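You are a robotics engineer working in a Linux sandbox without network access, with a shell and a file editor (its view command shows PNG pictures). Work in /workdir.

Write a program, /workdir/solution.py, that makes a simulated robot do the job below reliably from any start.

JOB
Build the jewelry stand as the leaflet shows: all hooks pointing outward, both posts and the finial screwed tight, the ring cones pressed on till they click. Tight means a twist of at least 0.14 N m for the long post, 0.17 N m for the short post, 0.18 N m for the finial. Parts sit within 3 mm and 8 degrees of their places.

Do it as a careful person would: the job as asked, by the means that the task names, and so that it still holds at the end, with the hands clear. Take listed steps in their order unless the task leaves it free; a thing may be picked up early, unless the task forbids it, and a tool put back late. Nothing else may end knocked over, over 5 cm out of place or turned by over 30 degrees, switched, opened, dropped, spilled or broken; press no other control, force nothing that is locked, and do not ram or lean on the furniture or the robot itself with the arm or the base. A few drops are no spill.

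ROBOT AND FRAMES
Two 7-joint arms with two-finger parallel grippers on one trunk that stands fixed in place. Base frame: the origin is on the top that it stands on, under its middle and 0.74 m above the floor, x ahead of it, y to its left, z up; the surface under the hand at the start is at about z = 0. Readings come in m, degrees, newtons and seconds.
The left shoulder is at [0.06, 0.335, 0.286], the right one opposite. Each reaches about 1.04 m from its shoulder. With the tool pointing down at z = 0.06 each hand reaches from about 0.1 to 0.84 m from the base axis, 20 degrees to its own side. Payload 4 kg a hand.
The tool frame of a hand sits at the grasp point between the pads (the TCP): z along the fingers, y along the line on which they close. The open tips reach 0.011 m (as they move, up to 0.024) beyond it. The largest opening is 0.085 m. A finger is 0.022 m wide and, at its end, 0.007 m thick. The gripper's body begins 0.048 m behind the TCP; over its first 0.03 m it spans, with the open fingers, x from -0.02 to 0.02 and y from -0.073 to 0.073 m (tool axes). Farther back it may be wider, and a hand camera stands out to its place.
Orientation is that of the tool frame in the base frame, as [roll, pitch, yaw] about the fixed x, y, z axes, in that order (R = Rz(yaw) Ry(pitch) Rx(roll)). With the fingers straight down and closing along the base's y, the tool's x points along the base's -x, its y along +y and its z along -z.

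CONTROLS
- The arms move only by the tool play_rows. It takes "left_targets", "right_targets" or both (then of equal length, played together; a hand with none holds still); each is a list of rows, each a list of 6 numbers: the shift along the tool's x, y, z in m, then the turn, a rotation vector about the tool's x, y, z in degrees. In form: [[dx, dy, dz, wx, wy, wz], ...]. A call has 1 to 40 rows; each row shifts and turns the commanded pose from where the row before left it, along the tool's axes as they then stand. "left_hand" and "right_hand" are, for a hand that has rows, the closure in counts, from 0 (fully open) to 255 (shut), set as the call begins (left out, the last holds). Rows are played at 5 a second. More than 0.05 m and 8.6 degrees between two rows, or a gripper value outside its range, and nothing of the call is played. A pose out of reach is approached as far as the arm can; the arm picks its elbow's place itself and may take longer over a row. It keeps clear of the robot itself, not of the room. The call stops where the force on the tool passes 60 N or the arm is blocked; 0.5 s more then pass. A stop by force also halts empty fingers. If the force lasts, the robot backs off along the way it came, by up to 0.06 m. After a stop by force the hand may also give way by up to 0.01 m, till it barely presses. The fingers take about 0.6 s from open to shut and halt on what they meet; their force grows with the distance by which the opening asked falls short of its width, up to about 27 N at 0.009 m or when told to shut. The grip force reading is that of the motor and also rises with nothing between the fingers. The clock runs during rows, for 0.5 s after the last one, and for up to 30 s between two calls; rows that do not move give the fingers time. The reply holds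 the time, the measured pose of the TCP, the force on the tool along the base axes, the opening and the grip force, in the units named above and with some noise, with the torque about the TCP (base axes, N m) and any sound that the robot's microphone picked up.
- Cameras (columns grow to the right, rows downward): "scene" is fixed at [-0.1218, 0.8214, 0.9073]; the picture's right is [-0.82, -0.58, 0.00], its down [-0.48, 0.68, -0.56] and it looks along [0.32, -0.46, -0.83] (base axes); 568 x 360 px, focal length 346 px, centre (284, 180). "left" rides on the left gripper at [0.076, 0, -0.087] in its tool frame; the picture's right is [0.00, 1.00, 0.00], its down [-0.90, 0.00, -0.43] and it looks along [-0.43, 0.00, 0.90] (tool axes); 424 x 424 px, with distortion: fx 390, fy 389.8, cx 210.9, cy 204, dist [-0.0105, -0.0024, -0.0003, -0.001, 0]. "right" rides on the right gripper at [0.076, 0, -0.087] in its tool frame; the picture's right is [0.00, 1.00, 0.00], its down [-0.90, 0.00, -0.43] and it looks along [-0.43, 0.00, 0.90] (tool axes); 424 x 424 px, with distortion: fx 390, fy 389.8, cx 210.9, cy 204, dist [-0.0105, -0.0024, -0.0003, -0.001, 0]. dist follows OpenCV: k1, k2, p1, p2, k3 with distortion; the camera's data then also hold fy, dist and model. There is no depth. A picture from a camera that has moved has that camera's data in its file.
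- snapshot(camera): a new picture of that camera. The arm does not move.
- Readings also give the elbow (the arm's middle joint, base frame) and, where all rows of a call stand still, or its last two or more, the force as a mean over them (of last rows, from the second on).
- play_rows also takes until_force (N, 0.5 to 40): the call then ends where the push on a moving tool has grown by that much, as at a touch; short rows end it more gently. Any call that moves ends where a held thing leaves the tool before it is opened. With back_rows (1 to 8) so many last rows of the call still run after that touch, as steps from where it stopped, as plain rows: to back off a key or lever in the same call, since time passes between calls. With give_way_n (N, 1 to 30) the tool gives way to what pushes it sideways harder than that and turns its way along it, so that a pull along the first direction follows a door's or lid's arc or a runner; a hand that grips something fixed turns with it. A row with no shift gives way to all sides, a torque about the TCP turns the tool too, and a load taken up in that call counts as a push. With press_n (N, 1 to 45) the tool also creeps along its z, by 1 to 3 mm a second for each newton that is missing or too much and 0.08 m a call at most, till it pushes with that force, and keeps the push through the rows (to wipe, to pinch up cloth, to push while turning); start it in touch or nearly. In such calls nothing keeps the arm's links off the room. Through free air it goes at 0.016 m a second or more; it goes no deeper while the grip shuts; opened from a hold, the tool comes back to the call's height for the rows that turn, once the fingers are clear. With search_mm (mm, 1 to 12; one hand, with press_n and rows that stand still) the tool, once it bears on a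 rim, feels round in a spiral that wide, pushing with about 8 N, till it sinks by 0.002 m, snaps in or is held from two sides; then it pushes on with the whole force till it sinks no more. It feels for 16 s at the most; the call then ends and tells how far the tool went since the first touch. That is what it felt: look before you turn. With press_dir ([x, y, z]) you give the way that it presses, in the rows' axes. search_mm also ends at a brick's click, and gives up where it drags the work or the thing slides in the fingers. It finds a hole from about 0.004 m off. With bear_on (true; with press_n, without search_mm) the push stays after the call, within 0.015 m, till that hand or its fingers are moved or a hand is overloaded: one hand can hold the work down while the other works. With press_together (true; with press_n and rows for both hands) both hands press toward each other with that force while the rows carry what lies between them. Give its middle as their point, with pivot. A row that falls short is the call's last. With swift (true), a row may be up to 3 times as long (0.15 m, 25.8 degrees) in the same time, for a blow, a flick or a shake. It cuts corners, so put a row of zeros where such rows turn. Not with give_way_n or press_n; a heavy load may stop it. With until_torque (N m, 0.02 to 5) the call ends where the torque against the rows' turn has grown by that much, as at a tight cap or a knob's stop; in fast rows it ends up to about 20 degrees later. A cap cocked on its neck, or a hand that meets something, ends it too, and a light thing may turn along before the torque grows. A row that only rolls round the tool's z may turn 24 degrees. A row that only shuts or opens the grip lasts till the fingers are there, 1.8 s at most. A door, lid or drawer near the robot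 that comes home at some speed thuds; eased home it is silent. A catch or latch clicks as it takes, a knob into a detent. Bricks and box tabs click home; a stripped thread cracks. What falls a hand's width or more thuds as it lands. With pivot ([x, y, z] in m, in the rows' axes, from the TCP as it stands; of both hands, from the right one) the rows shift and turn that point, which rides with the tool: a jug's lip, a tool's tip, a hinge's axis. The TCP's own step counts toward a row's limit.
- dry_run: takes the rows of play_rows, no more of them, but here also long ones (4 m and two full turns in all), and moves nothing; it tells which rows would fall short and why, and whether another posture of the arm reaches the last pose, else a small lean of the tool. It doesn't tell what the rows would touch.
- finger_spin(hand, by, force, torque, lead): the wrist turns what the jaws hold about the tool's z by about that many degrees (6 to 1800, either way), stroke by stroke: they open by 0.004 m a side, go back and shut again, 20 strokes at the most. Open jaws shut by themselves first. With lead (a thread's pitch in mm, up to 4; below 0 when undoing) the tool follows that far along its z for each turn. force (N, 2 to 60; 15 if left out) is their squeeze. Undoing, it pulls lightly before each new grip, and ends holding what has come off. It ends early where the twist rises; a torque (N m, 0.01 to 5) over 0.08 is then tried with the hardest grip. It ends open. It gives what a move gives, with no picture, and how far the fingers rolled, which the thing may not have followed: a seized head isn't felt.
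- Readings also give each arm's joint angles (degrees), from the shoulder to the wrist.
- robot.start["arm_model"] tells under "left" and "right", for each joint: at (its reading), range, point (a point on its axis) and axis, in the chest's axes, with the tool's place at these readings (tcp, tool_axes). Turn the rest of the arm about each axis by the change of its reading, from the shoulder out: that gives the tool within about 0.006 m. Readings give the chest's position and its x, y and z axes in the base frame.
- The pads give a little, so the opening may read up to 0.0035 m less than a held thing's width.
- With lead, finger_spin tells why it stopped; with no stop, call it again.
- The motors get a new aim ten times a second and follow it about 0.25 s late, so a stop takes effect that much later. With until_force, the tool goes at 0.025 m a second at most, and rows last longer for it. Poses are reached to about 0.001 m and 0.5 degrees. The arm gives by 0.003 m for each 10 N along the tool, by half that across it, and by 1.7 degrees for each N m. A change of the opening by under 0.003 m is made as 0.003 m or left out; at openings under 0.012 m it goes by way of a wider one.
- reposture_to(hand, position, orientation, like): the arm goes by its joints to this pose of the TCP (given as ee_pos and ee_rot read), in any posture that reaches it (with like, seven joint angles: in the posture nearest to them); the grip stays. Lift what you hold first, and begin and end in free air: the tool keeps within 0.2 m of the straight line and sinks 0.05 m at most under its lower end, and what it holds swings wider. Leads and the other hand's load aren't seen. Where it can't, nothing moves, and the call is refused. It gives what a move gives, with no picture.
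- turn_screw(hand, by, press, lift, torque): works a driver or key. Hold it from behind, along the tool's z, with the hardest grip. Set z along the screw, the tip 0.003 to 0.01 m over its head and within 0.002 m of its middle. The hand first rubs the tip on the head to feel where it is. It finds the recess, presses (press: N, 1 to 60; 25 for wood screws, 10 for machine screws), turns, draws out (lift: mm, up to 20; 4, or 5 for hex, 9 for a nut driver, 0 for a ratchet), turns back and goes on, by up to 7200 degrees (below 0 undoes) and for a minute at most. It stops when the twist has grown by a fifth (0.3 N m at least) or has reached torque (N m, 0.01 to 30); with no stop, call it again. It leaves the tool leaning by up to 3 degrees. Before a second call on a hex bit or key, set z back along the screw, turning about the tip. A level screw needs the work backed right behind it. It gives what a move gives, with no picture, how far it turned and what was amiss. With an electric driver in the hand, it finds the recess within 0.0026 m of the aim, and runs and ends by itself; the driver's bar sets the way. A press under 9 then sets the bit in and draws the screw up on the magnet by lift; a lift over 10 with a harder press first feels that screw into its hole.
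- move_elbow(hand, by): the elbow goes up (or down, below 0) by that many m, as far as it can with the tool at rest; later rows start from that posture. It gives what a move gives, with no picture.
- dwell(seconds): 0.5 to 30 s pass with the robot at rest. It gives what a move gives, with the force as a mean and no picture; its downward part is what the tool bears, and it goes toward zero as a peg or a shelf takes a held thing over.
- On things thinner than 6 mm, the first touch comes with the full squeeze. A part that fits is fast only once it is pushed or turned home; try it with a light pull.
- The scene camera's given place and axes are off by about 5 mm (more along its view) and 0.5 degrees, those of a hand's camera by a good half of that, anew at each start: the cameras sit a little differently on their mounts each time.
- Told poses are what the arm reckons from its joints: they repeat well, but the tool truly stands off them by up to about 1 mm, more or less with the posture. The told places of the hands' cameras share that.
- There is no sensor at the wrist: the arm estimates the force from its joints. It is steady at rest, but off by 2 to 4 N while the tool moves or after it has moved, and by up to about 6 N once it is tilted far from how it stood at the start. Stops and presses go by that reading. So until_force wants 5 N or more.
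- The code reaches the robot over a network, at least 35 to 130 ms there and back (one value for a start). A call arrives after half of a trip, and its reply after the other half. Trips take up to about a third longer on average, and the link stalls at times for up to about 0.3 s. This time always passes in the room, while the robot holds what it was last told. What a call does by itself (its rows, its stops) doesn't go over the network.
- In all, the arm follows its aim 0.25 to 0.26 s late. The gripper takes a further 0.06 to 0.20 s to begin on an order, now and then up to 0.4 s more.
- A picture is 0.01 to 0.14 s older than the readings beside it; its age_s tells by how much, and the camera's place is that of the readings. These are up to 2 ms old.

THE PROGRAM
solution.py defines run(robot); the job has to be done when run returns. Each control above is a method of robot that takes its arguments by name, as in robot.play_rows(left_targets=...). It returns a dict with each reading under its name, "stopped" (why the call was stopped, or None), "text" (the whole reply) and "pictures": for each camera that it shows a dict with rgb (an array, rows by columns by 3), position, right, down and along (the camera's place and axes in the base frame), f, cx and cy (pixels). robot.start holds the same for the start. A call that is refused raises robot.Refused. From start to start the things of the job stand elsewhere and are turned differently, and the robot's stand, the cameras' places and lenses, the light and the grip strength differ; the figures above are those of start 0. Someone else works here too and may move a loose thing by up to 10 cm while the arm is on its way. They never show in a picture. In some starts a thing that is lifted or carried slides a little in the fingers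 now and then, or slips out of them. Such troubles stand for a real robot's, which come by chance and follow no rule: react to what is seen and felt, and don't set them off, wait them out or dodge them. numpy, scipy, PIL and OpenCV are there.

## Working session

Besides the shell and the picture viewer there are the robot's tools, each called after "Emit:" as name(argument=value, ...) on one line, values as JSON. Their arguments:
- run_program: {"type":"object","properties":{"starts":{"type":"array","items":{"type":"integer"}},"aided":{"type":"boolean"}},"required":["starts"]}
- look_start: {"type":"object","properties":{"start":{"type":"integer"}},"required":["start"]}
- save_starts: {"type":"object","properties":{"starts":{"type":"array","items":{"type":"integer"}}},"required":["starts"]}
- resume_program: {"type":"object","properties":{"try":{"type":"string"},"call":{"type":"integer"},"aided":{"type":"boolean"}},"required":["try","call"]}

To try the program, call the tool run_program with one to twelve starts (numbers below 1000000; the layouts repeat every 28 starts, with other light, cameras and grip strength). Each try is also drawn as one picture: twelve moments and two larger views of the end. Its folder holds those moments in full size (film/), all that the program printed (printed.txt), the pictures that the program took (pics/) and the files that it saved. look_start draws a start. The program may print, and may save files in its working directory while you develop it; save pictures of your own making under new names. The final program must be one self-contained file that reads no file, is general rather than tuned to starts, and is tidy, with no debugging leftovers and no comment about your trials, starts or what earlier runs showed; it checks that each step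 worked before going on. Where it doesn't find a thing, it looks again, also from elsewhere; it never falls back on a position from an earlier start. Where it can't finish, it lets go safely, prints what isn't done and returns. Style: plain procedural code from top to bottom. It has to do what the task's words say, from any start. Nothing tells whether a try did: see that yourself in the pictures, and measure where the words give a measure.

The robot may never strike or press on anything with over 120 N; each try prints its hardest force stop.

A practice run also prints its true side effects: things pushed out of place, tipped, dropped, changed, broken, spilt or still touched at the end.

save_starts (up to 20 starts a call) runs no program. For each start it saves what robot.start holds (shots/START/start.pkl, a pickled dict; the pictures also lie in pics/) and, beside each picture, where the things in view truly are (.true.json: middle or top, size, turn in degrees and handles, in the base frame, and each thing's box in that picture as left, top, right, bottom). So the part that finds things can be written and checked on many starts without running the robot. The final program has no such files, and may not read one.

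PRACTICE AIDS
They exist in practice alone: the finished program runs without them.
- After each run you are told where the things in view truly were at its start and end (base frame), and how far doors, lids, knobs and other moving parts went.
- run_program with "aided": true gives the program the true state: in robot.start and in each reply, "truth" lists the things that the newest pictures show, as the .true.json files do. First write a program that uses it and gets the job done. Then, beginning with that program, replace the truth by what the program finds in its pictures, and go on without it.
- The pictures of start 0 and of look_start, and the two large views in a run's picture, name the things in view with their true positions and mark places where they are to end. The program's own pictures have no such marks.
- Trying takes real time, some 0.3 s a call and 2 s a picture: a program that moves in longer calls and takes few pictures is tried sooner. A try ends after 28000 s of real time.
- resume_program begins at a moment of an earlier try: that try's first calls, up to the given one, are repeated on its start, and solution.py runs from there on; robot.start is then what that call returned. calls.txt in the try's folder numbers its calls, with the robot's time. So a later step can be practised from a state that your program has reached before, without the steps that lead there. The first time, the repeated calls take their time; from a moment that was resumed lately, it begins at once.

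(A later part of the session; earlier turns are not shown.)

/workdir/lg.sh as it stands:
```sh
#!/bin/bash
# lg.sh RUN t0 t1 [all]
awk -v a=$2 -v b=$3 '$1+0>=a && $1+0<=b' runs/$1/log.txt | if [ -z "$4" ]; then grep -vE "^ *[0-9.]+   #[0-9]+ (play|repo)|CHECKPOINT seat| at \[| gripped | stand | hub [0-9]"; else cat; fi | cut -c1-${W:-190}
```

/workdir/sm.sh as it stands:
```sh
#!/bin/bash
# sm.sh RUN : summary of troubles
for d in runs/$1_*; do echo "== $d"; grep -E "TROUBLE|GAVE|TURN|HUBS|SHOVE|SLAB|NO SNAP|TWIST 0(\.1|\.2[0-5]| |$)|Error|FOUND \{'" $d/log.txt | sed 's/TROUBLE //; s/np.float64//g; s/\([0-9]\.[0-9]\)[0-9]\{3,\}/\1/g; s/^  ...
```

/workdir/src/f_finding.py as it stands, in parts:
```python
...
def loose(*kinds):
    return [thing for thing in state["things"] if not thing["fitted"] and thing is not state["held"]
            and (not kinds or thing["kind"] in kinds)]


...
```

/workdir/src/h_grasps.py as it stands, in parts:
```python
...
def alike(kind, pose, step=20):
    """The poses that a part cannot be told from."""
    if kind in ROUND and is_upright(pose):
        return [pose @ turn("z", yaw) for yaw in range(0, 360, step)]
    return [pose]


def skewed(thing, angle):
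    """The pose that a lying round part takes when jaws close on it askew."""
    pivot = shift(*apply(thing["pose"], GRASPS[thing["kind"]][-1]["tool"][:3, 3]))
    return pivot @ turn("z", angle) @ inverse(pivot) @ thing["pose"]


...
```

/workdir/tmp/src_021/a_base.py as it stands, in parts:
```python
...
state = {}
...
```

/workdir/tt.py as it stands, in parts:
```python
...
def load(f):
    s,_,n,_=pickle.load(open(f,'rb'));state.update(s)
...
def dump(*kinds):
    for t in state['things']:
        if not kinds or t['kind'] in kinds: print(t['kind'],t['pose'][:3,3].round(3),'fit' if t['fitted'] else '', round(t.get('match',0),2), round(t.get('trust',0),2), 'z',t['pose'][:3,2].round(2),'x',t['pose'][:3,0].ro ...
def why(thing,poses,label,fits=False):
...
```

Emit:
run_program(starts=[2,4,5,6,8,10], aided=true)

```text
start 2: the program ran to its end; ended at 2357 s after 969 calls; force stops 0; side effects: none; picture: runs/025_start2/film.png
truly, at the start (base frame, m): marble slab middle [0.285, -0.148, 0.016], turned -90.0 degrees; earring dish middle [0.146, 0.033, 0.013], turned -146.0 degrees; two-sided mirror middle [0.318, 0.07, 0.041], turned -101.0 degrees; six-way hub middle [0.495, -0.368, 0.013], turned -84.0 degrees; long hook middle [0.125, -0.125, 0.007], turned 32.0 degrees; long hook middle [0.442, -0.141, 0.007], turned 123.0 degrees; long hook middle [0.136, -0.2, 0.007], turned -9.0 degrees; long hook middle [0.172, -0.574, 0.007], turned -71.0 degrees; long hook middle [0.512, -0.48, 0.007], turned -128.0 degrees; long hook middle [0.161, -0.376, 0.007], turned -158.0 degrees; four-way hub middle [0.5, 0.173, 0.013], turned 76.0 degrees; short hook middle [0.351, 0.216, 0.007], turned 142.0 degrees; ring cone middle [0.406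, -0.273, 0.008], turned 98.0 degrees; ring cone middle [0.149, -0.344, 0.008], turned -69.0 degrees; ring cone middle [0.247, -0.554, 0.008], turned -38.0 degrees; long post middle [0.482, -0.217, 0.054], turned -85.0 degrees
truly, at the end (base frame, m): marble slab middle [0.285, -0.147, 0.016], turned -90.0 degrees; earring dish middle [0.257, -0.039, 0.031], turned 166.0 degrees; two-sided mirror middle [0.33, -0.047, 0.059], turned -90.0 degrees; six-way hub middle [0.284, -0.147, 0.101], turned -37.0 degrees; long hook middle [0.293, -0.08, 0.106], turned 83.0 degrees; long hook middle [0.276, -0.212, 0.108], turned -97.0 degrees; long hook middle [0.223, -0.171, 0.108], turned -161.0 degrees; long hook middle [0.345, -0.121, 0.108], turned 23.0 degrees; long hook middle [0.335, -0.188, 0.108], turned -43.0 degrees; long hook middle [0.232, -0.108, 0.108], turned 144.0 degrees; four-way hub middle [0.285, -0.147, 0.167], turned -4.0 degrees; short hook middle [0.341, -0.152, 0.174], turned -5.0 degrees; short hook middle [0.289, -0.092, 0.174], turned 87.0 degrees; short hook middle [0.229, -0.143, 0.174], turned 175.0 degrees; ring cone middle [0.244, -0.237, 0.047], turned 62.0 degrees; ring cone middle [0.148, -0.344, 0.008], turned -108.0 degrees
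['cone'] 2356 1951

start 4: the program ran to its end; ended at 2436 s after 916 calls; force stops 0; side effects: none; picture: runs/025_start4/film.png
truly, at the start (base frame, m): marble slab middle [0.29, 0.25, 0.016], turned -90.0 degrees; earring dish middle [0.129, 0.426, 0.013], turned -31.0 degrees; two-sided mirror middle [0.378, 0.497, 0.041], turned -56.0 degrees; six-way hub middle [0.187, -0.007, 0.013], turned -119.0 degrees; long hook middle [0.408, 0.041, 0.007], turned -22.0 degrees; long hook middle [0.405, -0.098, 0.007], turned -122.0 degrees; long hook middle [0.55, -0.05, 0.007], turned 61.0 degrees; long hook middle [0.266, -0.07, 0.005], turned 98.0 degrees; four-way hub middle [0.446, 0.385, 0.013], turned 94.0 degrees; short hook middle [0.359, 0.613, 0.007], turned -98.0 degrees; short hook middle [0.484, 0.525, 0.007], turned -15.0 degrees; short hook middle [0.129, 0.651, 0.007], turned 52.0 degrees; short hook middle [0.16, 0.33, 0.007], turned -85.0 degrees; ring cone middle [0.468, 0.179, 0.008], turned 158.0 degrees; ring cone middle [0.428, -0.184, 0.008], turned -40.0 degrees; ring cone middle [0.154, 0.139, 0.008], turned -129.0 degrees
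truly, at the end (base frame, m): marble slab middle [0.289, 0.25, 0.016], turned -90.0 degrees; earring dish middle [0.261, 0.358, 0.031], turned 0.0 degrees; two-sided mirror middle [0.335, 0.35, 0.059], turned 90.0 degrees; six-way hub middle [0.289, 0.249, 0.101], turned -148.0 degrees; long hook middle [0.348, 0.219, 0.108], turned -25.0 degrees; long hook middle [0.292, 0.183, 0.108], turned -87.0 degrees; long hook middle [0.231, 0.279, 0.108], turned 155.0 degrees; long hook middle [0.346, 0.282, 0.108], turned 26.0 degrees; long hook middle [0.287, 0.316, 0.106], turned 92.0 degrees; long hook middle [0.233, 0.214, 0.106], turned -148.0 degrees; four-way hub middle [0.29, 0.25, 0.167], turned -3.0 degrees; short hook middle [0.345, 0.248, 0.174], turned -3.0 degrees; short hook middle [0.234, 0.253, 0.174], turned 177.0 degrees; short hook middle [0.287, 0.194, 0.174], turned -94.0 degrees; short hook middle [0.157, 0.333, 0.007], turned 88.0 degrees; ring cone middle [0.329, 0.16, 0.047], turned -159.0 degrees
['short hook'] 2436 2046

start 5: the program ran to its end; ended at 1960 s after 765 calls; force stops 0; side effects: none; picture: runs/025_start5/film.png
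truly, at the start (base frame, m): marble slab middle [0.277, 0.046, 0.016], turned -93.0 degrees; earring dish middle [0.185, 0.278, 0.013], turned 24.0 degrees; two-sided mirror middle [0.31, 0.258, 0.041], turned -95.0 degrees; six-way hub middle [0.47, -0.157, 0.013], turned 80.0 degrees; long hook middle [0.56, -0.26, 0.007], turned -22.0 degrees; long hook middle [0.375, -0.493, 0.007], turned -8.0 degrees; long hook middle [0.407, -0.48, 0.007], turned -17.0 degrees; long hook middle [0.126, -0.41, 0.007], turned 85.0 degrees; long hook middle [0.19, -0.163, 0.007], turned -111.0 degrees; long hook middle [0.494, -0.351, 0.009], turned -22.0 degrees; four-way hub middle [0.475, 0.278, 0.013], turned -91.0 degrees; short hook middle [0.312, 0.358, 0.007], turned 102.0 degrees; short hook middle [0.51, 0.035, 0.007], turned 99.0 degrees; short hook middle [0.417, 0.398, 0.007], turned 108.0 degrees; ring cone middle [0.46, -0.258, 0.008], turned 53.0 degrees; ring cone middle [0.1, -0.188, 0.008], turned -106.0 degrees
truly, at the end (base frame, m): marble slab middle [0.278, 0.046, 0.016], turned -93.0 degrees; earring dish middle [0.256, 0.155, 0.031], turned 41.0 degrees; two-sided mirror middle [0.329, 0.144, 0.059], turned -93.0 degrees; six-way hub middle [0.278, 0.046, 0.101], turned 88.0 degrees; long hook middle [0.276, -0.02, 0.106], turned -92.0 degrees; long hook middle [0.219, 0.015, 0.106], turned -152.0 degrees; long hook middle [0.221, 0.081, 0.108], turned 148.0 degrees; long hook middle [0.336, 0.078, 0.108], turned 28.0 degrees; long hook middle [0.334, 0.012, 0.108], turned -32.0 degrees; long hook middle [0.279, 0.112, 0.108], turned 88.0 degrees; four-way hub middle [0.277, 0.047, 0.167], turned -96.0 degrees; short hook middle [0.271, -0.009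, 0.174], turned -97.0 degrees; short hook middle [0.333, 0.04, 0.174], turned -8.0 degrees; short hook middle [0.222, 0.052, 0.174], turned 174.0 degrees; short hook middle [0.283, 0.102, 0.174], turned 84.0 degrees; ring cone middle [0.313, -0.046, 0.047], turned -43.0 degrees
[] 1960 1638

start 6: the program ran to its end; ended at 2327 s after 928 calls; force stops 0; side effects: none; picture: runs/025_start6/film.png
truly, at the start (base frame, m): marble slab middle [0.29, 0.05, 0.016], turned -90.0 degrees; earring dish middle [0.355, 0.405, 0.013], turned -124.0 degrees; two-sided mirror middle [0.351, 0.276, 0.041], turned -94.0 degrees; six-way hub middle [0.47, -0.325, 0.013], turned 99.0 degrees; long hook middle [0.435, 0.105, 0.007], turned -33.0 degrees; long hook middle [0.418, 0.016, 0.007], turned 148.0 degrees; long hook middle [0.129, -0.063, 0.007], turned -51.0 degrees; long hook middle [0.484, -0.141, 0.007], turned 121.0 degrees; long hook middle [0.17, -0.366, 0.007], turned -73.0 degrees; four-way hub middle [0.458, 0.221, 0.013], turned -152.0 degrees; short hook middle [0.428, 0.356, 0.007], turned 89.0 degrees; short hook middle [0.116, 0.26, 0.007], turned 93.0 degrees; short hook middle [0.584, 0.374, 0.007], turned -165.0 degrees; short hook middle [0.466, 0.423, 0.007], turned 172.0 degrees; ring cone middle [0.249, -0.177, 0.008], turned -80.0 degrees; ring cone middle [0.263, -0.447, 0.008], turned 81.0 degrees
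truly, at the end (base frame, m): marble slab middle [0.291, 0.05, 0.016], turned -90.0 degrees; earring dish middle [0.263, 0.158, 0.031], turned -175.0 degrees; two-sided mirror middle [0.337, 0.15, 0.059], turned -90.0 degrees; six-way hub middle [0.29, 0.05, 0.101], turned 151.0 degrees; long hook middle [0.234, 0.016, 0.108], turned -150.0 degrees; long hook middle [0.289, 0.116, 0.107], turned 91.0 degrees; long hook middle [0.348, 0.018, 0.108], turned -29.0 degrees; long hook middle [0.292, -0.017, 0.108], turned -89.0 degrees; long hook middle [0.233, 0.082, 0.108], turned 151.0 degrees; long hook middle [0.348, 0.084, 0.106], turned 31.0 degrees; four-way hub middle [0.291, 0.05, 0.167], turned 177.0 degrees; short hook middle [0.347, 0.047, 0.174], turned -3.0 degrees; short hook middle [0.287, -0.006, 0.174], turned -96.0 degrees; short hook middle [0.295, 0.105, 0.174], turned 87.0 degrees; short hook middle [0.236, 0.053, 0.174], turned 176.0 degrees; ring cone middle [0.29, -0.075, 0.047], turned -1.0 degrees
[] 2327 1967

start 8: the program ran to its end; ended at 2046 s after 774 calls; force stops 0; side effects: none; picture: runs/025_start8/film.png
truly, at the start (base frame, m): marble slab middle [0.29, -0.25, 0.016], turned -90.0 degrees; earring dish middle [0.129, -0.09, 0.013], turned -11.0 degrees; two-sided mirror middle [0.346, -0.03, 0.041], turned -94.0 degrees; six-way hub middle [0.576, -0.48, 0.013], turned -87.0 degrees; long hook middle [0.166, -0.187, 0.007], turned 97.0 degrees; long hook middle [0.515, -0.695, 0.007], turned 24.0 degrees; long hook middle [0.45, -0.391, 0.007], turned 76.0 degrees; four-way hub middle [0.461, -0.015, 0.013], turned -8.0 degrees; short hook middle [0.153, 0.209, 0.007], turned 104.0 degrees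; short hook middle [0.188, 0.112, 0.007], turned 55.0 degrees; short hook middle [0.128, -0.002, 0.007], turned 51.0 degrees; ring cone middle [0.158, -0.384, 0.008], turned -152.0 degrees; ring cone middle [0.412, -0.558, 0.008], turned 36.0 degrees; ring cone middle [0.42, -0.643, 0.008], turned -178.0 degrees; long post middle [0.398, -0.292, 0.054], turned -106.0 degrees; short post middle [0.37, 0.064, 0.013], turned -105.0 degrees
truly, at the end (base frame, m): marble slab middle [0.29, -0.249, 0.016], turned -90.0 degrees; earring dish middle [0.262, -0.142, 0.031], turned 37.0 degrees; two-sided mirror middle [0.336, -0.15, 0.059], turned -90.0 degrees; six-way hub middle [0.289, -0.25, 0.101], turned -28.0 degrees; long hook middle [0.288, -0.183, 0.106], turned 92.0 degrees; long hook middle [0.347, -0.281, 0.108], turned -30.0 degrees; long hook middle [0.346, -0.214, 0.106], turned 32.0 degrees; long hook middle [0.231, -0.218, 0.107], turned 152.0 degrees; long hook middle [0.291, -0.315, 0.108], turned -88.0 degrees; four-way hub middle [0.289, -0.249, 0.167], turned 1.0 degrees; short hook middle [0.289, -0.193, 0.174], turned 90.0 degrees; short hook middle [0.345, -0.248, 0.174], turned 0.0 degrees; short hook middle [0.234, -0.251, 0.174], turned -179.0 degrees; short hook middle [0.29, -0.305, 0.174], turned -90.0 degrees; ring cone middle [0.33, -0.339, 0.047], turned 61.0 degrees; ring cone middle [0.25, -0.339, 0.047], turned 56.0 degrees
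['cone'] 2046 1697

start 10: the program ran to its end; ended at 3092 s after 1238 calls; force stops 0; side effects: none; picture: runs/025_start10/film.png
truly, at the start (base frame, m): marble slab middle [0.24, 0.0, 0.016], turned -90.0 degrees; earring dish middle [0.536, 0.275, 0.013], turned -109.0 degrees; two-sided mirror middle [0.216, 0.223, 0.041], turned -81.0 degrees; six-way hub middle [0.415, -0.305, 0.013], turned -85.0 degrees; long hook middle [0.454, 0.114, 0.007], turned 75.0 degrees; long hook middle [0.304, -0.335, 0.007], turned -84.0 degrees; long hook middle [0.116, -0.109, 0.007], turned -8.0 degrees; long hook middle [0.192, -0.241, 0.007], turned 113.0 degrees; long hook middle [0.24, -0.503, 0.007], turned -105.0 degrees; long hook middle [0.182, -0.391, 0.007], turned 121.0 degrees; four-way hub middle [0.415, 0.215, 0.013], turned -90.0 degrees; short hook middle [-0.006, 0.237, 0.007], turned -45.0 degrees; short hook middle [0.123, 0.169, 0.007], turned -160.0 degrees; short hook middle [0.211, 0.535, 0.007], turned -17.0 degrees; ring cone middle [0.4, -0.015, 0.008], turned -47.0 degrees; ring cone middle [0.39, -0.19, 0.008], turned 131.0 degrees
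truly, at the end (base frame, m): marble slab middle [0.24, 0.0, 0.016], turned -90.0 degrees; six-way hub middle [0.239, 0.0, 0.101], turned -31.0 degrees; long hook middle [0.304, -0.335, 0.007], turned -84.0 degrees; long hook middle [0.183, 0.034, 0.108], turned 150.0 degrees; long hook middle [0.182, -0.031, 0.108], turned -151.0 degrees; four-way hub middle [0.24, 0.0, 0.167], turned 3.0 degrees; short hook middle [0.185, -0.003, 0.174], turned -176.0 degrees; short hook middle [0.243, -0.056, 0.174], turned -88.0 degrees; ring cone middle [0.24, -0.125, 0.047], turned -41.0 degrees; ring cone middle [0.2, -0.09, 0.047], turned -39.0 degrees; ring cone middle [0.28, -0.09, 0.047], turned -26.0 degrees; long post middle [0.24, 0.0, 0.072], turned -115.0 degrees; short post middle [0.24, 0.0, 0.153], turned -177.0 degrees; finial middle [0.115, 0.026, 0.014], turned 78.0 degrees
['long hook', 'finial'] 3092 2416
```

```bash
cd /workdir && W=1300 ./sm.sh 025
```

```text
== runs/025_start10
970 there was no way to fit a long hook | 983 there is no room to grip long hook | 1050 a long hook was missing | 1066 there is no room to grip long hook | 1071 there was no way to fit a long hook | 1082 there is no room to grip long hook | 1091 long hook does not look as expected | 1095 there was no way to fit a long hook | 1169 a long hook was missing | 1185 there is no room to grip long hook | 1192 there was no way to fit a long hook | 1198 there is no room to grip long hook | 1203 there was no way to fit a long hook | 1214 long hook does not look as expected | 1300 a long hook was missing | 1318 there is no room to grip long hook | 1324 there was no way to fit a long hook | 1388 a long hook was missing | 1403 there is no room to grip long hook | 1406 there was no way to fit a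 long hook | 1444 long hook does not look as expected | 1454 there was no way to fit a long hook | 1468 long hook does not look as expected | 1541 a long hook was missing | 1557 there is no room to grip long hook | 1562 there was no way to fit a long hook | 1562 GAVE UP no way was found to fit long hook | 1811 four-way hub does not look as expected | 1952 short hook does not look as expected | 2063 there was no way to fit a short hook | 2145 a short hook was missing | 2168 there was no way to fit a short 

== runs/025_start2
131 mirror did not stay in its seat | 166 dish is not where it was | 394 there was no way to fit a cone | 427 right arm finds no clear way | 427 SHOVE cone [-0.366   0.1 -0.2 -0.3 -0.9  0.0] [ 0.1 -0.3  0.0] | 463 there was no way to fit a cone | 473 SHOVE cone [-0.366   0.16   -0.2 -0.3 -0.9  0.0] [ 0.166  -0.3  0.0] | 488 there was no way to fit a cone | 502 SHOVE cone [-0.366   0.1 -0.2 -0.3 -0.9  0.0] [ 0.1 -0.306   0.0] | 522 there was no way to fit a cone | 536 SHOVE cone [-0.366   0.1 -0.2 -0.3 -0.9  0.0] [ 0.1 -0.3  0.0] | 557 there was no way to fit a cone | 589 right arm finds no clear way | 605 there was no way to fit a cone | 605 SHOVE cone [-0.366   0.1 -0.2 -0.3 -0.9  0.0] [ 0.1 -0.3  0.0] | 626 there was no way to fit a cone | 635 SHOVE cone [-0.366   0.1 -0.2 -0.34   -0.9  0.0] [ 0.1 -0.3  0.0] | 650 there was no way to fit a cone | 663 SHOVE cone [-0.366   0.1 -0.2 -0.3 -0.9  0.0] [ 0.1 -0.3  0.0] | 684 there was no way to fit a cone | 718 right arm finds no clear way | 733 there was no way to fit a cone | 733 SHOVE cone [-0.366   0.158  -0.2 -0.341  -0.9  0.0] [ 0.1 -0.3  0.0] | 757 there was no way to fit a cone | 777 GAVE UP no way was found to fit cone | 1365 TURN 10.1 | 1387 TURN 7.9 | 1408 TURN 8.184 | 1430 TURN 8.4 | 1449 TURN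 7.8 | 1473 TURN 7.9 | 1497 TU

== runs/025_start4
110 mirror slipped out of fingers | 316 cone does not look as expected | 1056 TURN 1.7 | 1130 short post slipped out of fingers | 1552 there was no way to fit a short hook | 1552 SHOVE short hook [-0.3  0.1 -0.6  0.3 -0.7  0.0] [0.1 0.3 0.0] | 1575 there was no way to fit a short hook | 1637 a short hook was missing | 1647 there was no way to fit a short hook | 1696 a short hook was missing | 1708 there was no way to fit a short hook | 1752 a short hook was missing | 1765 there was no way to fit a short hook | 1765 SHOVE short hook [ 0.      0.1  0.7  0.2 -0.7  0.0] [0.1 0.3 0.0] | 1787 there was no way to fit a short hook | 1803 SHOVE short hook [-0.3  0.179  -0.6  0.3 -0.7  0.0] [0.1 0.3 0.0] | 1825 there was no way to fit a short hook | 1896 a short hook was missing | 1909 there was no way to fit a short hook | 1909 SHOVE short hook [ 0.      0.1  0.7  0.248  -0.7  0.0] [0.1 0.3 0.0] | 1942 there was no way to fit a short hook | 1957 SHOVE short hook [-0.3  0.1 -0.6  0.421  -0.7  0.0] [0.1 0.3 0.0] | 1982 there was no way to fit a short hook | 2005 right arm finds no clear way | 2043 there was no way to fit a short hook | 2043 SHOVE short hook [ 0.      0.1  0.7  0.2 -0.7  0.0] [0.146  0.2 0.0] | 2072 there was no way to fit a short hook | 2141 a short hook was missing | 2141 

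== runs/025_start5
125 dish was not gripped well | 133 dish is not where it was | 147 dish does not look as expected | 149 there was no way to fit a dish | 149 SHOVE dish [-0.      0.1  0.      0.268  -1.      0.046 ] [0.0 0.1 0.046 ] | 166 there was no way to fit a dish | 792 long hook slipped out of fingers | 1060 there was no way to fit a long hook | 1122 a long hook was missing | 1136 there was no way to fit a long hook | 1189 a long hook was missing | 1201 there was no way to fit a long hook | 1235 TURN 12.0 | 1954 HUBS [(3.8), (-0.5)] | 

== runs/025_start6
152 mirror is stuck above its seat | 290 cone does not look as expected | 545 long post slipped out of fingers | 550 there was no way to fit a long post | 665 a long post was missing | 681 there is no room to grip long post | 695 long post does not look as expected | 1150 long hook slipped out of fingers | 1278 there was no way to fit a long hook | 1327 long hook slipped out of fingers | 1412 TURN 2.1 | 1433 TURN 7.8 | 1468 short post slipped out of fingers | 1791 short hook sits badly in fingers | 1860 short hook did not stay in its seat | 1885 short hook slipped out of fingers | 2023 TURN 16.5 | 2320 HUBS [(4.5), (-0.1)] | 

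== runs/025_start8
337 there was no way to fit a cone | 337 SHOVE cone [ 0.      0.3  0.     -0.6 -1.      0.026 ] [ 0.4 -0.6  0.026 ] | 359 there was no way to fit a cone | 368 SHOVE cone [ 0.      0.3  0.     -0.6 -1.      0.026 ] [ 0.4 -0.6  0.026 ] | 386 there was no way to fit a cone | 396 SHOVE cone [ 0.      0.411   0.     -0.6 -1.      0.026 ] [ 0.4 -0.6  0.026 ] | 414 there was no way to fit a cone | 430 SHOVE cone [ 0.      0.4  0.     -0.5 -1.      0.026 ] [ 0.4 -0.5  0.026 ] | 456 there was no way to fit a cone | 466 SHOVE cone [ 0.      0.4  0.     -0.6 -1.      0.026 ] [ 0.494  -0.6  0.026 ] | 487 there was no way to fit a cone | 494 SHOVE cone [ 0.      0.4  0.     -0.6 -1.      0.026 ] [ 0.4 -0.5  0.026 ] | 512 there was no way to fit a cone | 524 SHOVE cone [ 0.      0.5  0.     -0.5 -1.      0.026 ] [ 0.4 -0.52    0.026 ] | 547 there was no way to fit a cone | 556 SHOVE cone [ 0.      0.5  0.     -0.4 -1.      0.026 ] [ 0.4 -0.5  0.026 ] | 577 there was no way to fit a cone | 591 SHOVE cone [ 0.      0.4  0.     -0.5 -1.      0.026 ] [ 0.43  -0.521  0.026] | 608 there was no way to fit a cone | 620 GAVE UP no way was found to fit cone | 1215 TURN -8.4 | 1238 TURN -7.4 | 1736 TURN 3.3 | 2041 HUBS [(-0.7), (-1.0)] | 
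```

```bash
cd /workdir && cat tt.py pv.py sub.py; ./lg.sh 025_start2 330 500 | cut -c1-200
```

```text
exec(open('dv.py').read())
def note(*a):
    if os.environ.get('V'): print(*a)
def checkpoint(*a,**k): pass
def load(f):
    s,_,n,_=pickle.load(open(f,'rb'));state.update(s)
def last(run): return sorted(glob.glob(f'runs/{run}/c*.pkl'))[-1]
def show(kind,steps): return steps and [(s["hand"][0], [i for i, g in enumerate(GRASPS[kind]) if g is s["grasp"]], s["skew"], round(s["cost"]), s["pose"][:2, 3].round(2).tolist()) for s in steps]
def dump(*kinds):
    for t in state['things']:
        if not kinds or t['kind'] in kinds: print(t['kind'],t['pose'][:3,3].round(3),'fit' if t['fitted'] else '', round(t.get('match',0),2), round(t.get('trust',0),2), 'z',t['pose'][:3,2].round(2),'x',t['pose'][:3,0].round(2))
def why(thing,poses,label,fits=False):
    pts={h:with_other_arm(obstacles(without=thing),h) for h in HANDS}
    for h in HANDS:
        out=[]
        for i,g in enumerate(GRASPS[thing['kind']]):
            if fits and not g['fits']: continue
            c,j=reach_costs(h,g,np.array(poses))
            for k in np.flatnonzero(np.isfinite(c)):
                out.append((i,round(c[k]),round(1000*posture_clearance(h,j[k,0],g['shape'],pts[h])),round(1000*posture_clearance(h,j[k,1],OPEN_HAND,pts[h]))))
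        print(label,h,sorted(out,key=lambda o:-min(o[2],o[3]))[:8])
# pv.py run n1 n2 ... : pictures with overlay of things
exec(open('dv.py').read())
run=glob.glob('runs/'+sys.argv[1]+'*')[0];ims=[];z=float(os.environ.get('Z',1));crop=eval(os.environ.get('C','None'))
for n in sys.argv[2:]:
    v=loadv(run,int(n),restore=True);h=state['held']
    if h and h['hand']==v['camera']: h['pose']=v['tool']@h['grip']
    im=bgr(v,z) if os.environ.get('N') else show_things(v,state['things'],z)
    if crop: im=im[int(crop[1]*z):int(crop[3]*z),int(crop[0]*z):int(crop[2]*z)].copy()
    cv2.putText(im,n,(3,14),0,0.5,(0,255,255),1);ims.append(im)
mont(ims,'tmp/a.png',cols=int(os.environ.get('K',3)))
def sub(p,*pairs):
    p='/workdir/src/'+p+('' if p.endswith('.py') else '.py');s=open(p).read()
    for a,b in zip(pairs[::2],pairs[1::2]):
        assert s.count(a)==1,(p,s.count(a),a)
        s=s.replace(a,b)
    open(p,'w').write(s)
def redef(p,name,text):
    import re
    p='/workdir/src/'+p+('' if p.endswith('.py') else '.py');s=open(p).read()
    m=re.search(r'^def '+name+r'\(.*?(?=\n\n\n|\Z)',s,re.S|re.M);assert m,name
    t=text.strip('\n')
    s=(s[:m.start()]+t+s[m.end():]) if t else (s[:m.start()].rstrip('\n')+s[m.end():])
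    open(p,'w').write(s.rstrip('\n')+'\n')
  331.8 CHECKPOINT cone 169
  342.2   #172 picture 41 right
  342.2 grip cone 0.927 [-0.0005 -0.0002 -0.0002] 0.457
  350.0 CHECKPOINT cone 176
  350.0 PLAN cone [('l', [10], 0, 83, [0.5, -0.06]), ('l', [10], 0, 89, [0.24, -0.24])]
  360.2   #180 picture 42 left
  360.2 spot cone 0.9127 1.0 [ 0.5014 -0.0591 -0.    ]
  367.9 CHECKPOINT cone 184
  371.0   #187 picture 43 left
  371.0 grip cone 1.0 [ 0.0003 -0.     -0.0002] 0.6522
  386.0 pressed [-0.0001  0.0001  0.0008]
  388.6   #198 picture 44 left
  388.6 sits cone 0.913 1.0 stuck 0.8957 [-0.     -0.0006  0.0011] 0.3619
  388.6 CHECKPOINT cone 198
  394.3   #200 picture 45 left
  394.3 TROUBLE there was no way to fit a cone
  394.3 CHECKPOINT cone 200
  394.3 PLAN cone [('r', [14], 15, 842, [0.14, -0.32]), ('r', [14], 0, 3, [0.42, -0.04]), ('l', [11], 0, 5, [0.42, -0.04]), ('l', [11], 0, 95, [0.29, -0.27])]
  416.1   REFUSED reposture_to [ 0.152 -0.342  0.08 ] [-43.  54.  -0. 125. 169. -64.  -0.] from [-60. -26.   1. 143. 155. -57. -13.] reposture_to was refused: it found no way there; nothing 
  418.7   REFUSED reposture_to [ 0.152 -0.342  0.08 ] [-43.  54.  -0. 125. 169. -64.  -0.] from [-51.  14.   2. 134. 162. -61.  -6.] reposture_to was refused: it found no way there; nothing 
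  420.5   REFUSED reposture_to [ 0.152 -0.342  0.08 ] [-43.  54.  -0. 125. 169. -64.  -0.] from [-47.  34.   0. 130. 166. -62.  -4.] reposture_to was refused: it found no way there; nothing 
  421.9   REFUSED reposture_to [ 0.152 -0.342  0.08 ] [-43.  54.  -0. 125. 169. -64.  -0.] from [-45.  44.   1. 127. 167. -63.  -1.] reposture_to was refused: it found no way there; nothing 
  421.9 travel reposture_to was refused: it found no way there; nothing moved
  423.0   REFUSED reposture_to [ 0.152 -0.342  0.08 ] [-43.  54.  -0. 125. 169. -64.  -0.] from [-43.  46.   0. 126. 168. -66.  -2.] reposture_to was refused: it found no way there; nothing 
  424.1   REFUSED reposture_to [ 0.152 -0.342  0.08 ] [-43.  54.  -0. 125. 169. -64.  -0.] from [-43.  50.   0. 126. 168. -65.  -1.] reposture_to was refused: it found no way there; nothing 
  425.1   REFUSED reposture_to [ 0.152 -0.342  0.08 ] [-43.  54.  -0. 125. 169. -64.  -0.] from [-42.  52.   2. 126. 168. -65.   1.] reposture_to was refused: it found no way there; nothing 
  426.1   REFUSED reposture_to [ 0.152 -0.342  0.08 ] [-43.  54.  -0. 125. 169. -64.  -0.] from [-41.  52.   3. 125. 167. -65.   2.] reposture_to was refused: it found no way there; nothing 
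  426.1 travel reposture_to was refused: it found no way there; nothing moved
  426.1   REFUSED reposture_to [ 0.153 -0.342  0.097] [-43.  51.  -0. 126. 169. -66.  -1.] from [-41.  52.   3. 125. 167. -65.   2.] reposture_to was refused: it found no way there; nothing 
  427.2   REFUSED reposture_to [ 0.153 -0.342  0.097] [-43.  51.  -0. 126. 169. -66.  -1.] from [-41.  51.   3. 126. 167. -66.   2.] reposture_to was refused: it found no way there; nothing 
  427.2   REFUSED reposture_to [ 0.153 -0.343  0.094] [-42.  51.   2. 126. 168. -66.   1.] from [-41.  51.   3. 126. 167. -66.   2.] reposture_to was refused: it found no way there; nothing 
  427.2   REFUSED reposture_to [ 0.153 -0.343  0.093] [-41.  51.   2. 126. 168. -66.   1.] from [-41.  51.   3. 126. 167. -66.   2.] reposture_to was refused: it found no way there; nothing 
  427.2 travel reposture_to was refused: it found no way there; nothing moved
  427.2 TROUBLE the right arm finds no clear way
  427.2 CHECKPOINT cone 214
  427.2 SHOVE cone [-0.366   0.1602 -0.2113 -0.3416 -0.9063  0.0467] [ 0.1662 -0.3074  0.0467]
  463.2 TROUBLE there was no way to fit a cone
  463.2 CHECKPOINT cone 225
  468.0   #228 picture 46 left
  468.0 CHECKPOINT cone 228
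  473.0   #230 picture 47 left
  473.0 TROUBLE there was no way to fit a cone
  473.0 CHECKPOINT cone 230
  473.0 SHOVE cone [-0.366   0.16   -0.2113 -0.3406 -0.9063  0.0467] [ 0.166  -0.3066  0.0467]
  488.0 TROUBLE there was no way to fit a cone
  488.0 CHECKPOINT cone 235
  498.5   #240 picture 48 right
  498.5 CHECKPOINT cone 240
```

```bash
cd /workdir && cat src/f_finding.py
```

```text
# ---------------------------------------------------------------- finding things

CERTAIN = 9


def middle_of(thing):
    return apply(thing["pose"], MIDDLE[thing["kind"]])


def is_upright(pose):
    return pose[2, 2] > 0.97


def loose(*kinds):
    return [thing for thing in state["things"] if not thing["fitted"] and thing is not state["held"]
            and (not kinds or thing["kind"] in kinds)]


def known(kind):
    return sum(thing["kind"] == kind for thing in state["things"])


def fitted(*kinds):
    return [thing for thing in state["things"] if thing["fitted"] and (not kinds or thing["kind"] in kinds)]


def solids_of(things):
    return [solid for thing in things for solid in placed(FITTINGS if thing["kind"] == "slab" else SHAPE[thing["kind"]], thing["pose"])]


def usable_pixels(view, covers):
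    """The pixels that the fingers, what they hold and some other things leave free."""
    return view["free"] & ~cv2.dilate(silhouette(view, solids_of(covers + [state["held"]] * bool(state["held"]))), disc(5))


def best_overlays(view, evidence, pixel, rests, floor, scale):
    """Slides the outlines of some kinds and resting poses over the evidence round a pixel, and gives their poses, the best first."""
    small = cv2.resize(evidence, None, fx=scale, fy=scale, interpolation=cv2.INTER_AREA)
    rows, columns = np.nonzero(small > 0.1)
    spot, padded, overlays = back_project(view, pixel, floor + 0.01)[0], np.pad(small, 200), []
    for kind, rest in rests if len(rows) else ():
        period, tries = PERIOD[kind] if is_upright(rest) else 360, []
        for yaw in [0] if kind in ROUND and is_upright(rest) else range(0, period, 15 if period == 360 else 8):
            pose = shift(spot[0], spot[1], floor) @ turn("z", yaw) @ rest
            flats = [(project(view, solid) + 0.5) * scale - 0.5 for solid in placed(SHAPE[kind], pose)]
            low, high = np.floor(np.vstack(flats).min(0)).astype(int), np.ceil(np.vstack(flats).max(0)).astype(int)
            size = np.minimum(high - low + 1, 200)
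            corner = np.array([columns.min(), rows.min()]) - size * 2 // 3
            end = np.array([columns.max(), rows.max()]) + size * 2 // 3 + 2
            window = padded[corner[1] + 200:end[1] + 200, corner[0] + 200:end[0] + 200]
            template = paint([flat - low for flat in flats], size[::-1]).astype(np.float32)
            _, gain, _, at = cv2.minMaxLoc(cv2.matchTemplate(window, template, cv2.TM_CCORR))
            middle = apply(pose, MIDDLE[kind])
            moved = back_project(view, project(view, middle[None]) + (corner + at - low) / scale, middle[2])[0]
            tries.append((gain, kind, shift(*(moved - middle)) @ pose))
        overlays += sorted(tries, key=lambda overlay: -overlay[0])[:2]
    return [(kind, pose) for _, kind, pose in sorted(overlays, key=lambda overlay: -overlay[0])]


def fit_loose(kind, pose, play, *seen):
    """Fits a part to some views, each with its usable pixels: by colour, and metal also by sharp edges, as it mirrors what is round it."""
    pose, match, shown = fit([(view, COLOUR[kind], SHAPE[kind], free) for view, free in seen], pose, play)
    if COLOUR[kind] != "metal":
        return pose, match, shown
    crisp, sharpness, _ = fit([(view, "sharp", SHAPE[kind], free) for view, free in seen], pose, play, reaches=(5, 3, 2))
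    if kind == "short hook":
        return crisp, max(sharpness - 0.05, (match + sharpness) / 2), shown
    return pose, (match + sharpness) / 2, shown


def right_metal(view, kind, mask):
    """Whether some pixels have the colour of a part's metal: silver for short hooks, or else brass, unless it glares."""
    brass = (view["brass"] * mask).sum() / max(1, (view["metal"] * mask).sum())
    glare = (mask * (view["light"] > 1.9)).sum() > 0.2 * mask.sum()
    return COLOUR[kind] != "metal" or (brass < 0.5 if kind == "short hook" else brass > 0.25 or glare)


def judge(view, kind, pose, free, evidence):
    """Fits a resting part to a view and tells how well it explains what is there."""
    pose, match, shown = fit_loose(kind, pose, (6, 6, 0.2, 0.2, 0.2, 10), (view, free))
    mask = silhouette(view, placed(SHAPE[kind], pose))
    ring = cv2.dilate(mask, disc(8)) & ~mask & view["free"]
    ray = view["eye"][:3, 3] - pose[:3, 3]
    distance = np.linalg.norm(ray)
    end_on = kind in ROUND and kind != "dish" and abs(ray @ pose[:3, 2]) > 0.965 * distance
    match *= 1 if right_metal(view, kind, mask) else 0.4
    return {"kind": kind, "pose": pose, "fitted": False, "match": match, "shown": shown, "mask": mask,
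            "gain": (evidence * mask).sum(), "green": ((view["table"] + view["wood"]) * ring).sum() / max(1, ring.sum()),
            "trust": match * shown / (0.3 + distance) / (1 + end_on)}


def search(view, colour, free):
    """The parts of one colour that a view shows lying about. What only looks a little like one is noted in the view."""
    found = []
    left = (view[colour] > 0.4).astype(np.uint8) & free
    if colour != "marble":
        left &= cv2.dilate(bare_table(view), disc(30)) | view["slab"]
    count, labels = cv2.connectedComponents(cv2.dilate(left, disc(3)))
    for label in range(1, count):
        blob = left & (labels == label)
        while blob.any():
            pixel = np.argwhere(blob).mean(0)[::-1]
            spot = back_project(view, pixel, 0.01)[0]
            distance = np.linalg.norm(spot - view["eye"][:3, 3])
            area = blob.sum() * (1000 * distance / view["lens"][0, 0]) ** 2
            kinds = [kind for kind in SHAPE if COLOUR[kind] == colour and area > LEAST_AREA[kind]]
            if not kinds or distance > 0.9 or inside(spot[None], state["edges"])[0] < 0:
                break
            on_slab = colour != "marble" and (np.abs(apply(inverse(state["slab"]["pose"]), spot)[:2]) < [0.145, 0.065]).all()
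            evidence = (np.where(left & ~cv2.dilate(blob, disc(2)), 0.3, view[colour]) - 0.3).astype(np.float32) * free
            evidence = np.where(cv2.dilate(blob, disc(4)), evidence, np.minimum(evidence, 0))
            scale = min(1, distance / 0.45) / (5 if colour == "marble" else 1)
            overlays = best_overlays(view, evidence, pixel, [(kind, rest) for kind in kinds for rest in RESTS[kind]], SLAB_TOP * on_slab, scale)
            judged = [judge(view, kind, pose, free, evidence) for kind, pose in overlays[:8]]
            best = max(judged, key=lambda thing: thing["gain"] * (0.3 + thing["match"]), default=None)
            if best is None or best["gain"] <= 0:
                break
            if best["match"] > 0.55 and best["shown"] > 0.45 and (on_slab or best["green"] > 0.3):
                found.append({key: best[key] for key in ("kind", "pose", "fitted", "match", "shown", "trust")})
            elif on_slab or best["green"] > 0.3:
                view["oddities"] += [(best["match"], kind, middle_of(best)) for kind in kinds if right_metal(view, kind, blob)]
            blob &= ~cv2.dilate(best["mask"], disc(3))
            free = free & ~best["mask"]
    return found


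def find_slab(views):
    """The slab's pose; its fittings tell which way round it lies."""
    best = (0.5, None)
    for view in views:
        for thing in search(view, "marble", view["free"]):
            for yaw in (0, 180):
                sights = [(view, "marble", SHAPE["slab"], view["free"]), (view, "brass", FITTINGS, view["free"])]
                pose = fit(sights, thing["pose"] @ turn("z", yaw), (6, 6, 0.2, 0.2, 0.2, 5))[0]
                _, match, shown = fit([(view, "sharp", FITTINGS, view["free"])], pose, (1, 1, 0.2, 0.2, 0.2, 0.5), reaches=(2,))
                best = max(best, (match * min(1, 0.4 + shown * thing["shown"]), pose), key=lambda option: option[0])
    return best[1]


def same_place(one, other):
    """Whether two findings are of the same part."""
    distance = np.linalg.norm(middle_of(one)[:2] - middle_of(other)[:2])
    if distance > 0.07 or COLOUR[one["kind"]] != COLOUR[other["kind"]]:
        return False
    first, second = [apply(thing["pose"], SKIN[thing["kind"]])[:, :2] for thing in (one, other)]
    return distance < 0.013 or any((cKDTree(a).query(b)[0] < 0.002).mean() > 0.4 for a, b in ((first, second), (second, first)))


def update_things(view):
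    """Brings the list of loose parts up to date with a view."""
    for thing in loose():
        pixels = project(view, apply(thing["pose"], SKIN[thing["kind"]]))
        empty = np.maximum(view["table"] + view["wood"], view["slab"] * (thing["kind"] != "short hook") * (1 - view[COLOUR[thing["kind"]]]))
        if pick_pixels(empty * view["free"], pixels).mean() > 0.7:
            forget(thing)
    free, found = usable_pixels(view, fitted()), []
    for colour in ("teal", "pink", "metal"):
        found += search(view, colour, free)
        free = free & ~cv2.dilate(silhouette(view, solids_of(found)), disc(2))
    for new in found:
        old = sorted([thing for thing in loose() if same_place(thing, new)], key=lambda thing: -thing["trust"])
        if not old:
            state["things"].append(new)
        elif new["trust"] > 0.85 * old[0]["trust"]:
            old[0].update(new)
            for thing in old[1:]:
                forget(thing)
    map_clutter(view)


def forget(thing):
    """Strikes a part off the list, and notes that it should be looked for near its last place."""
    state["things"] = [other for other in state["things"] if other is not thing]
    state["hints"].append((thing["kind"], middle_of(thing) * [1, 1, 0]))
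```

```bash
cd /workdir && N=1 K=3 python pv.py 025_start2 45 46 47 48 49 50 && cp tmp/a.png tmp/a1.png; ./lg.sh 025_start2 427 490 all | cut -c1-200; cat > t40.py <<'E'
exec(open('tt.py').read())
load('runs/025_start2/c0200.pkl')
dump('cone','long hook')
t=[t for t in loose('cone')][0]
why(t,alike('cone',t['pose'])+[skewed(t,a) for a in (15,-15,30,-30)],'pick')
print(state['rest'],state['parked'],state['least room'])
E
python t40.py
```

```text
  427.2   #214 repost r  [0.1533, -0.3424, 0.0909] F [-1.0, 1.0, -1.0] w 0.0338 2.0 
  427.2   REFUSED reposture_to [ 0.153 -0.342  0.097] [-43.  51.  -0. 126. 169. -66.  -1.] from [-41.  51.   3. 126. 167. -66.   2.] reposture_to was refused: it found no way there; nothing 
  427.2   REFUSED reposture_to [ 0.153 -0.343  0.094] [-42.  51.   2. 126. 168. -66.   1.] from [-41.  51.   3. 126. 167. -66.   2.] reposture_to was refused: it found no way there; nothing 
  427.2   REFUSED reposture_to [ 0.153 -0.343  0.093] [-41.  51.   2. 126. 168. -66.   1.] from [-41.  51.   3. 126. 167. -66.   2.] reposture_to was refused: it found no way there; nothing 
  427.2 travel reposture_to was refused: it found no way there; nothing moved
  427.2 TROUBLE the right arm finds no clear way
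  427.2 CHECKPOINT cone 214
  427.2 SHOVE cone [-0.366   0.1602 -0.2113 -0.3416 -0.9063  0.0467] [ 0.1662 -0.3074  0.0467]
  432.6   #215 repost r  [0.2244, -0.4011, 0.2456] F [-0.4, -1.9, 2.6] w 0.0338 2.0 
  437.1   #216 repost r  [0.4377, -0.4809, 0.3976] F [1.3, -2.3, 2.1] w 0.0338 1.0 
  441.6   #217 repost r  [0.2661, -0.4672, 0.3504] F [3.0, -2.3, 2.4] w 0.0338 0.0 
  444.2   #218 repost r  [0.2654, -0.5461, 0.4552] F [1.2, -0.1, -1.7] w 0.0338 1.0 
  447.6   #219 repost r  [0.2349, -0.6332, 0.5098] F [0.3, -1.2, 1.5] w 0.0338 26.0 
  449.0   #220 play_r l {'hand': 255} [0.3885, 0.4496, 0.509] F [2.1, -2.5, 0.0] w 0.0  
  451.9   #221 repost l  [0.5255, 0.0448, 0.3493] F [1.4, 0.6, 0.7] w 0.0 0.0 
  454.6   #222 repost l  [0.1886, -0.3252, 0.1198] F [0.9, -0.2, 1.2] w 0.0 1.0 
  458.6   #223 play_r l {'uforce': 7} [0.1614, -0.3411, 0.0465] F [0.2, 0.6, 2.2] w 0.0  
  460.6   #224 play_r l {'uforce': 6} [0.1663, -0.307, 0.0462] F [0.7, -1.9, 0.7] w 0.0  
  463.2   #225 play_r l  [0.1899, -0.3247, 0.1195] F [0.5, -0.6, -1.8] w 0.0  
  463.2 TROUBLE there was no way to fit a cone
  463.2 CHECKPOINT cone 225
  466.6   #226 repost l  [0.1948, -0.2506, 0.2644] F [0.4, -1.6, 0.2] w 0.0 1.0 
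  468.0   #227 play_r l {'hand': 0} [0.1944, -0.2508, 0.2639] F [-0.2, -0.9, 0.1] w 0.0851  
  468.0   #228 picture 46 left
  468.0 CHECKPOINT cone 228
  473.0   #229 repost l  [0.2169, -0.2343, 0.1527] F [0.3, -1.7, 2.0] w 0.0851 0.0 
  473.0   #230 picture 47 left
  473.0 TROUBLE there was no way to fit a cone
  473.0 CHECKPOINT cone 230
  473.0 SHOVE cone [-0.366   0.16   -0.2113 -0.3406 -0.9063  0.0467] [ 0.166  -0.3066  0.0467]
  477.0   #231 play_r l {'hand': 255} [0.2168, -0.2345, 0.1527] F [0.4, -1.7, 2.0] w 0.0  
  479.4   #232 repost l  [0.1893, -0.3233, 0.1182] F [-0.6, -0.6, 1.7] w 0.0 0.0 
  483.2   #233 play_r l {'uforce': 7} [0.1605, -0.3403, 0.0475] F [1.5, -0.3, 2.6] w 0.0  
  485.2   #234 play_r l {'uforce': 6} [0.1661, -0.306, 0.0471] F [0.1, -0.7, 0.7] w 0.0  
  488.0   #235 play_r l  [0.1893, -0.324, 0.1193] F [0.5, 0.0, 0.5] w 0.0  
  488.0 TROUBLE there was no way to fit a cone
  488.0 CHECKPOINT cone 235
cone [ 0.326 -0.237  0.018] fit 0.88 0.3 z [0. 0. 1.] x [-0.98 -0.17  0.  ]
long hook [ 0.17  -0.547  0.007]  0.92 1.78 z [-0.95 -0.31 -0.  ] x [ 0.31 -0.95 -0.  ]
long hook [ 0.452 -0.166  0.007]  0.87 1.53 z [0.84 0.54 0.  ] x [-0.54  0.84  0.  ]
long hook [ 0.535 -0.464  0.007]  0.94 1.36 z [-0.79  0.61 -0.  ] x [-0.61 -0.79  0.  ]
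cone [ 0.246 -0.237  0.018] fit 0.92 0.3 z [0. 0. 1.] x [-0.34  0.94 -0.  ]
long hook [ 0.097 -0.132  0.007]  0.86 1.05 z [ 0.52 -0.86  0.  ] x [0.86 0.52 0.  ]
cone [ 0.14  -0.318  0.015]  0.97 1.65 z [ 0.35 -0.92 -0.19] x [-0.07  0.18 -0.98]
long hook [ 0.189 -0.373  0.007]  0.91 1.51 z [-0.38  0.93  0.  ] x [-0.93 -0.38  0.  ]
long hook [ 0.112 -0.19   0.007]  0.86 0.92 z [-0.16 -0.99 -0.  ] x [ 0.99 -0.16  0.  ]
pick left [(2, 32, 0, 4), (2, 96, 0, 7), (2, 205, 0, 7), (6, 32, 0, 18), (6, 169, 0, 27), (7, 45, 0, 3), (7, 183, 0, 3), (2, 36, -1, 4)]
pick right [(14, 337, 4, 3), (16, 325, 4, 2), (18, 308, 3, 1), (6, 53, 0, 18), (6, 46, 0, 27), (6, 45, 0, 30), (7, 330, -2, 6), (6, 65, -3, 9)]
{'left': array([ 20. ,   0. ,   0. ,  70. ,   0. , 100. ,  60.3]), 'right': array([-60. ,   0. ,   0. ,  70. ,   0. , 100. , -37.4])} {'right'} 0.001
```

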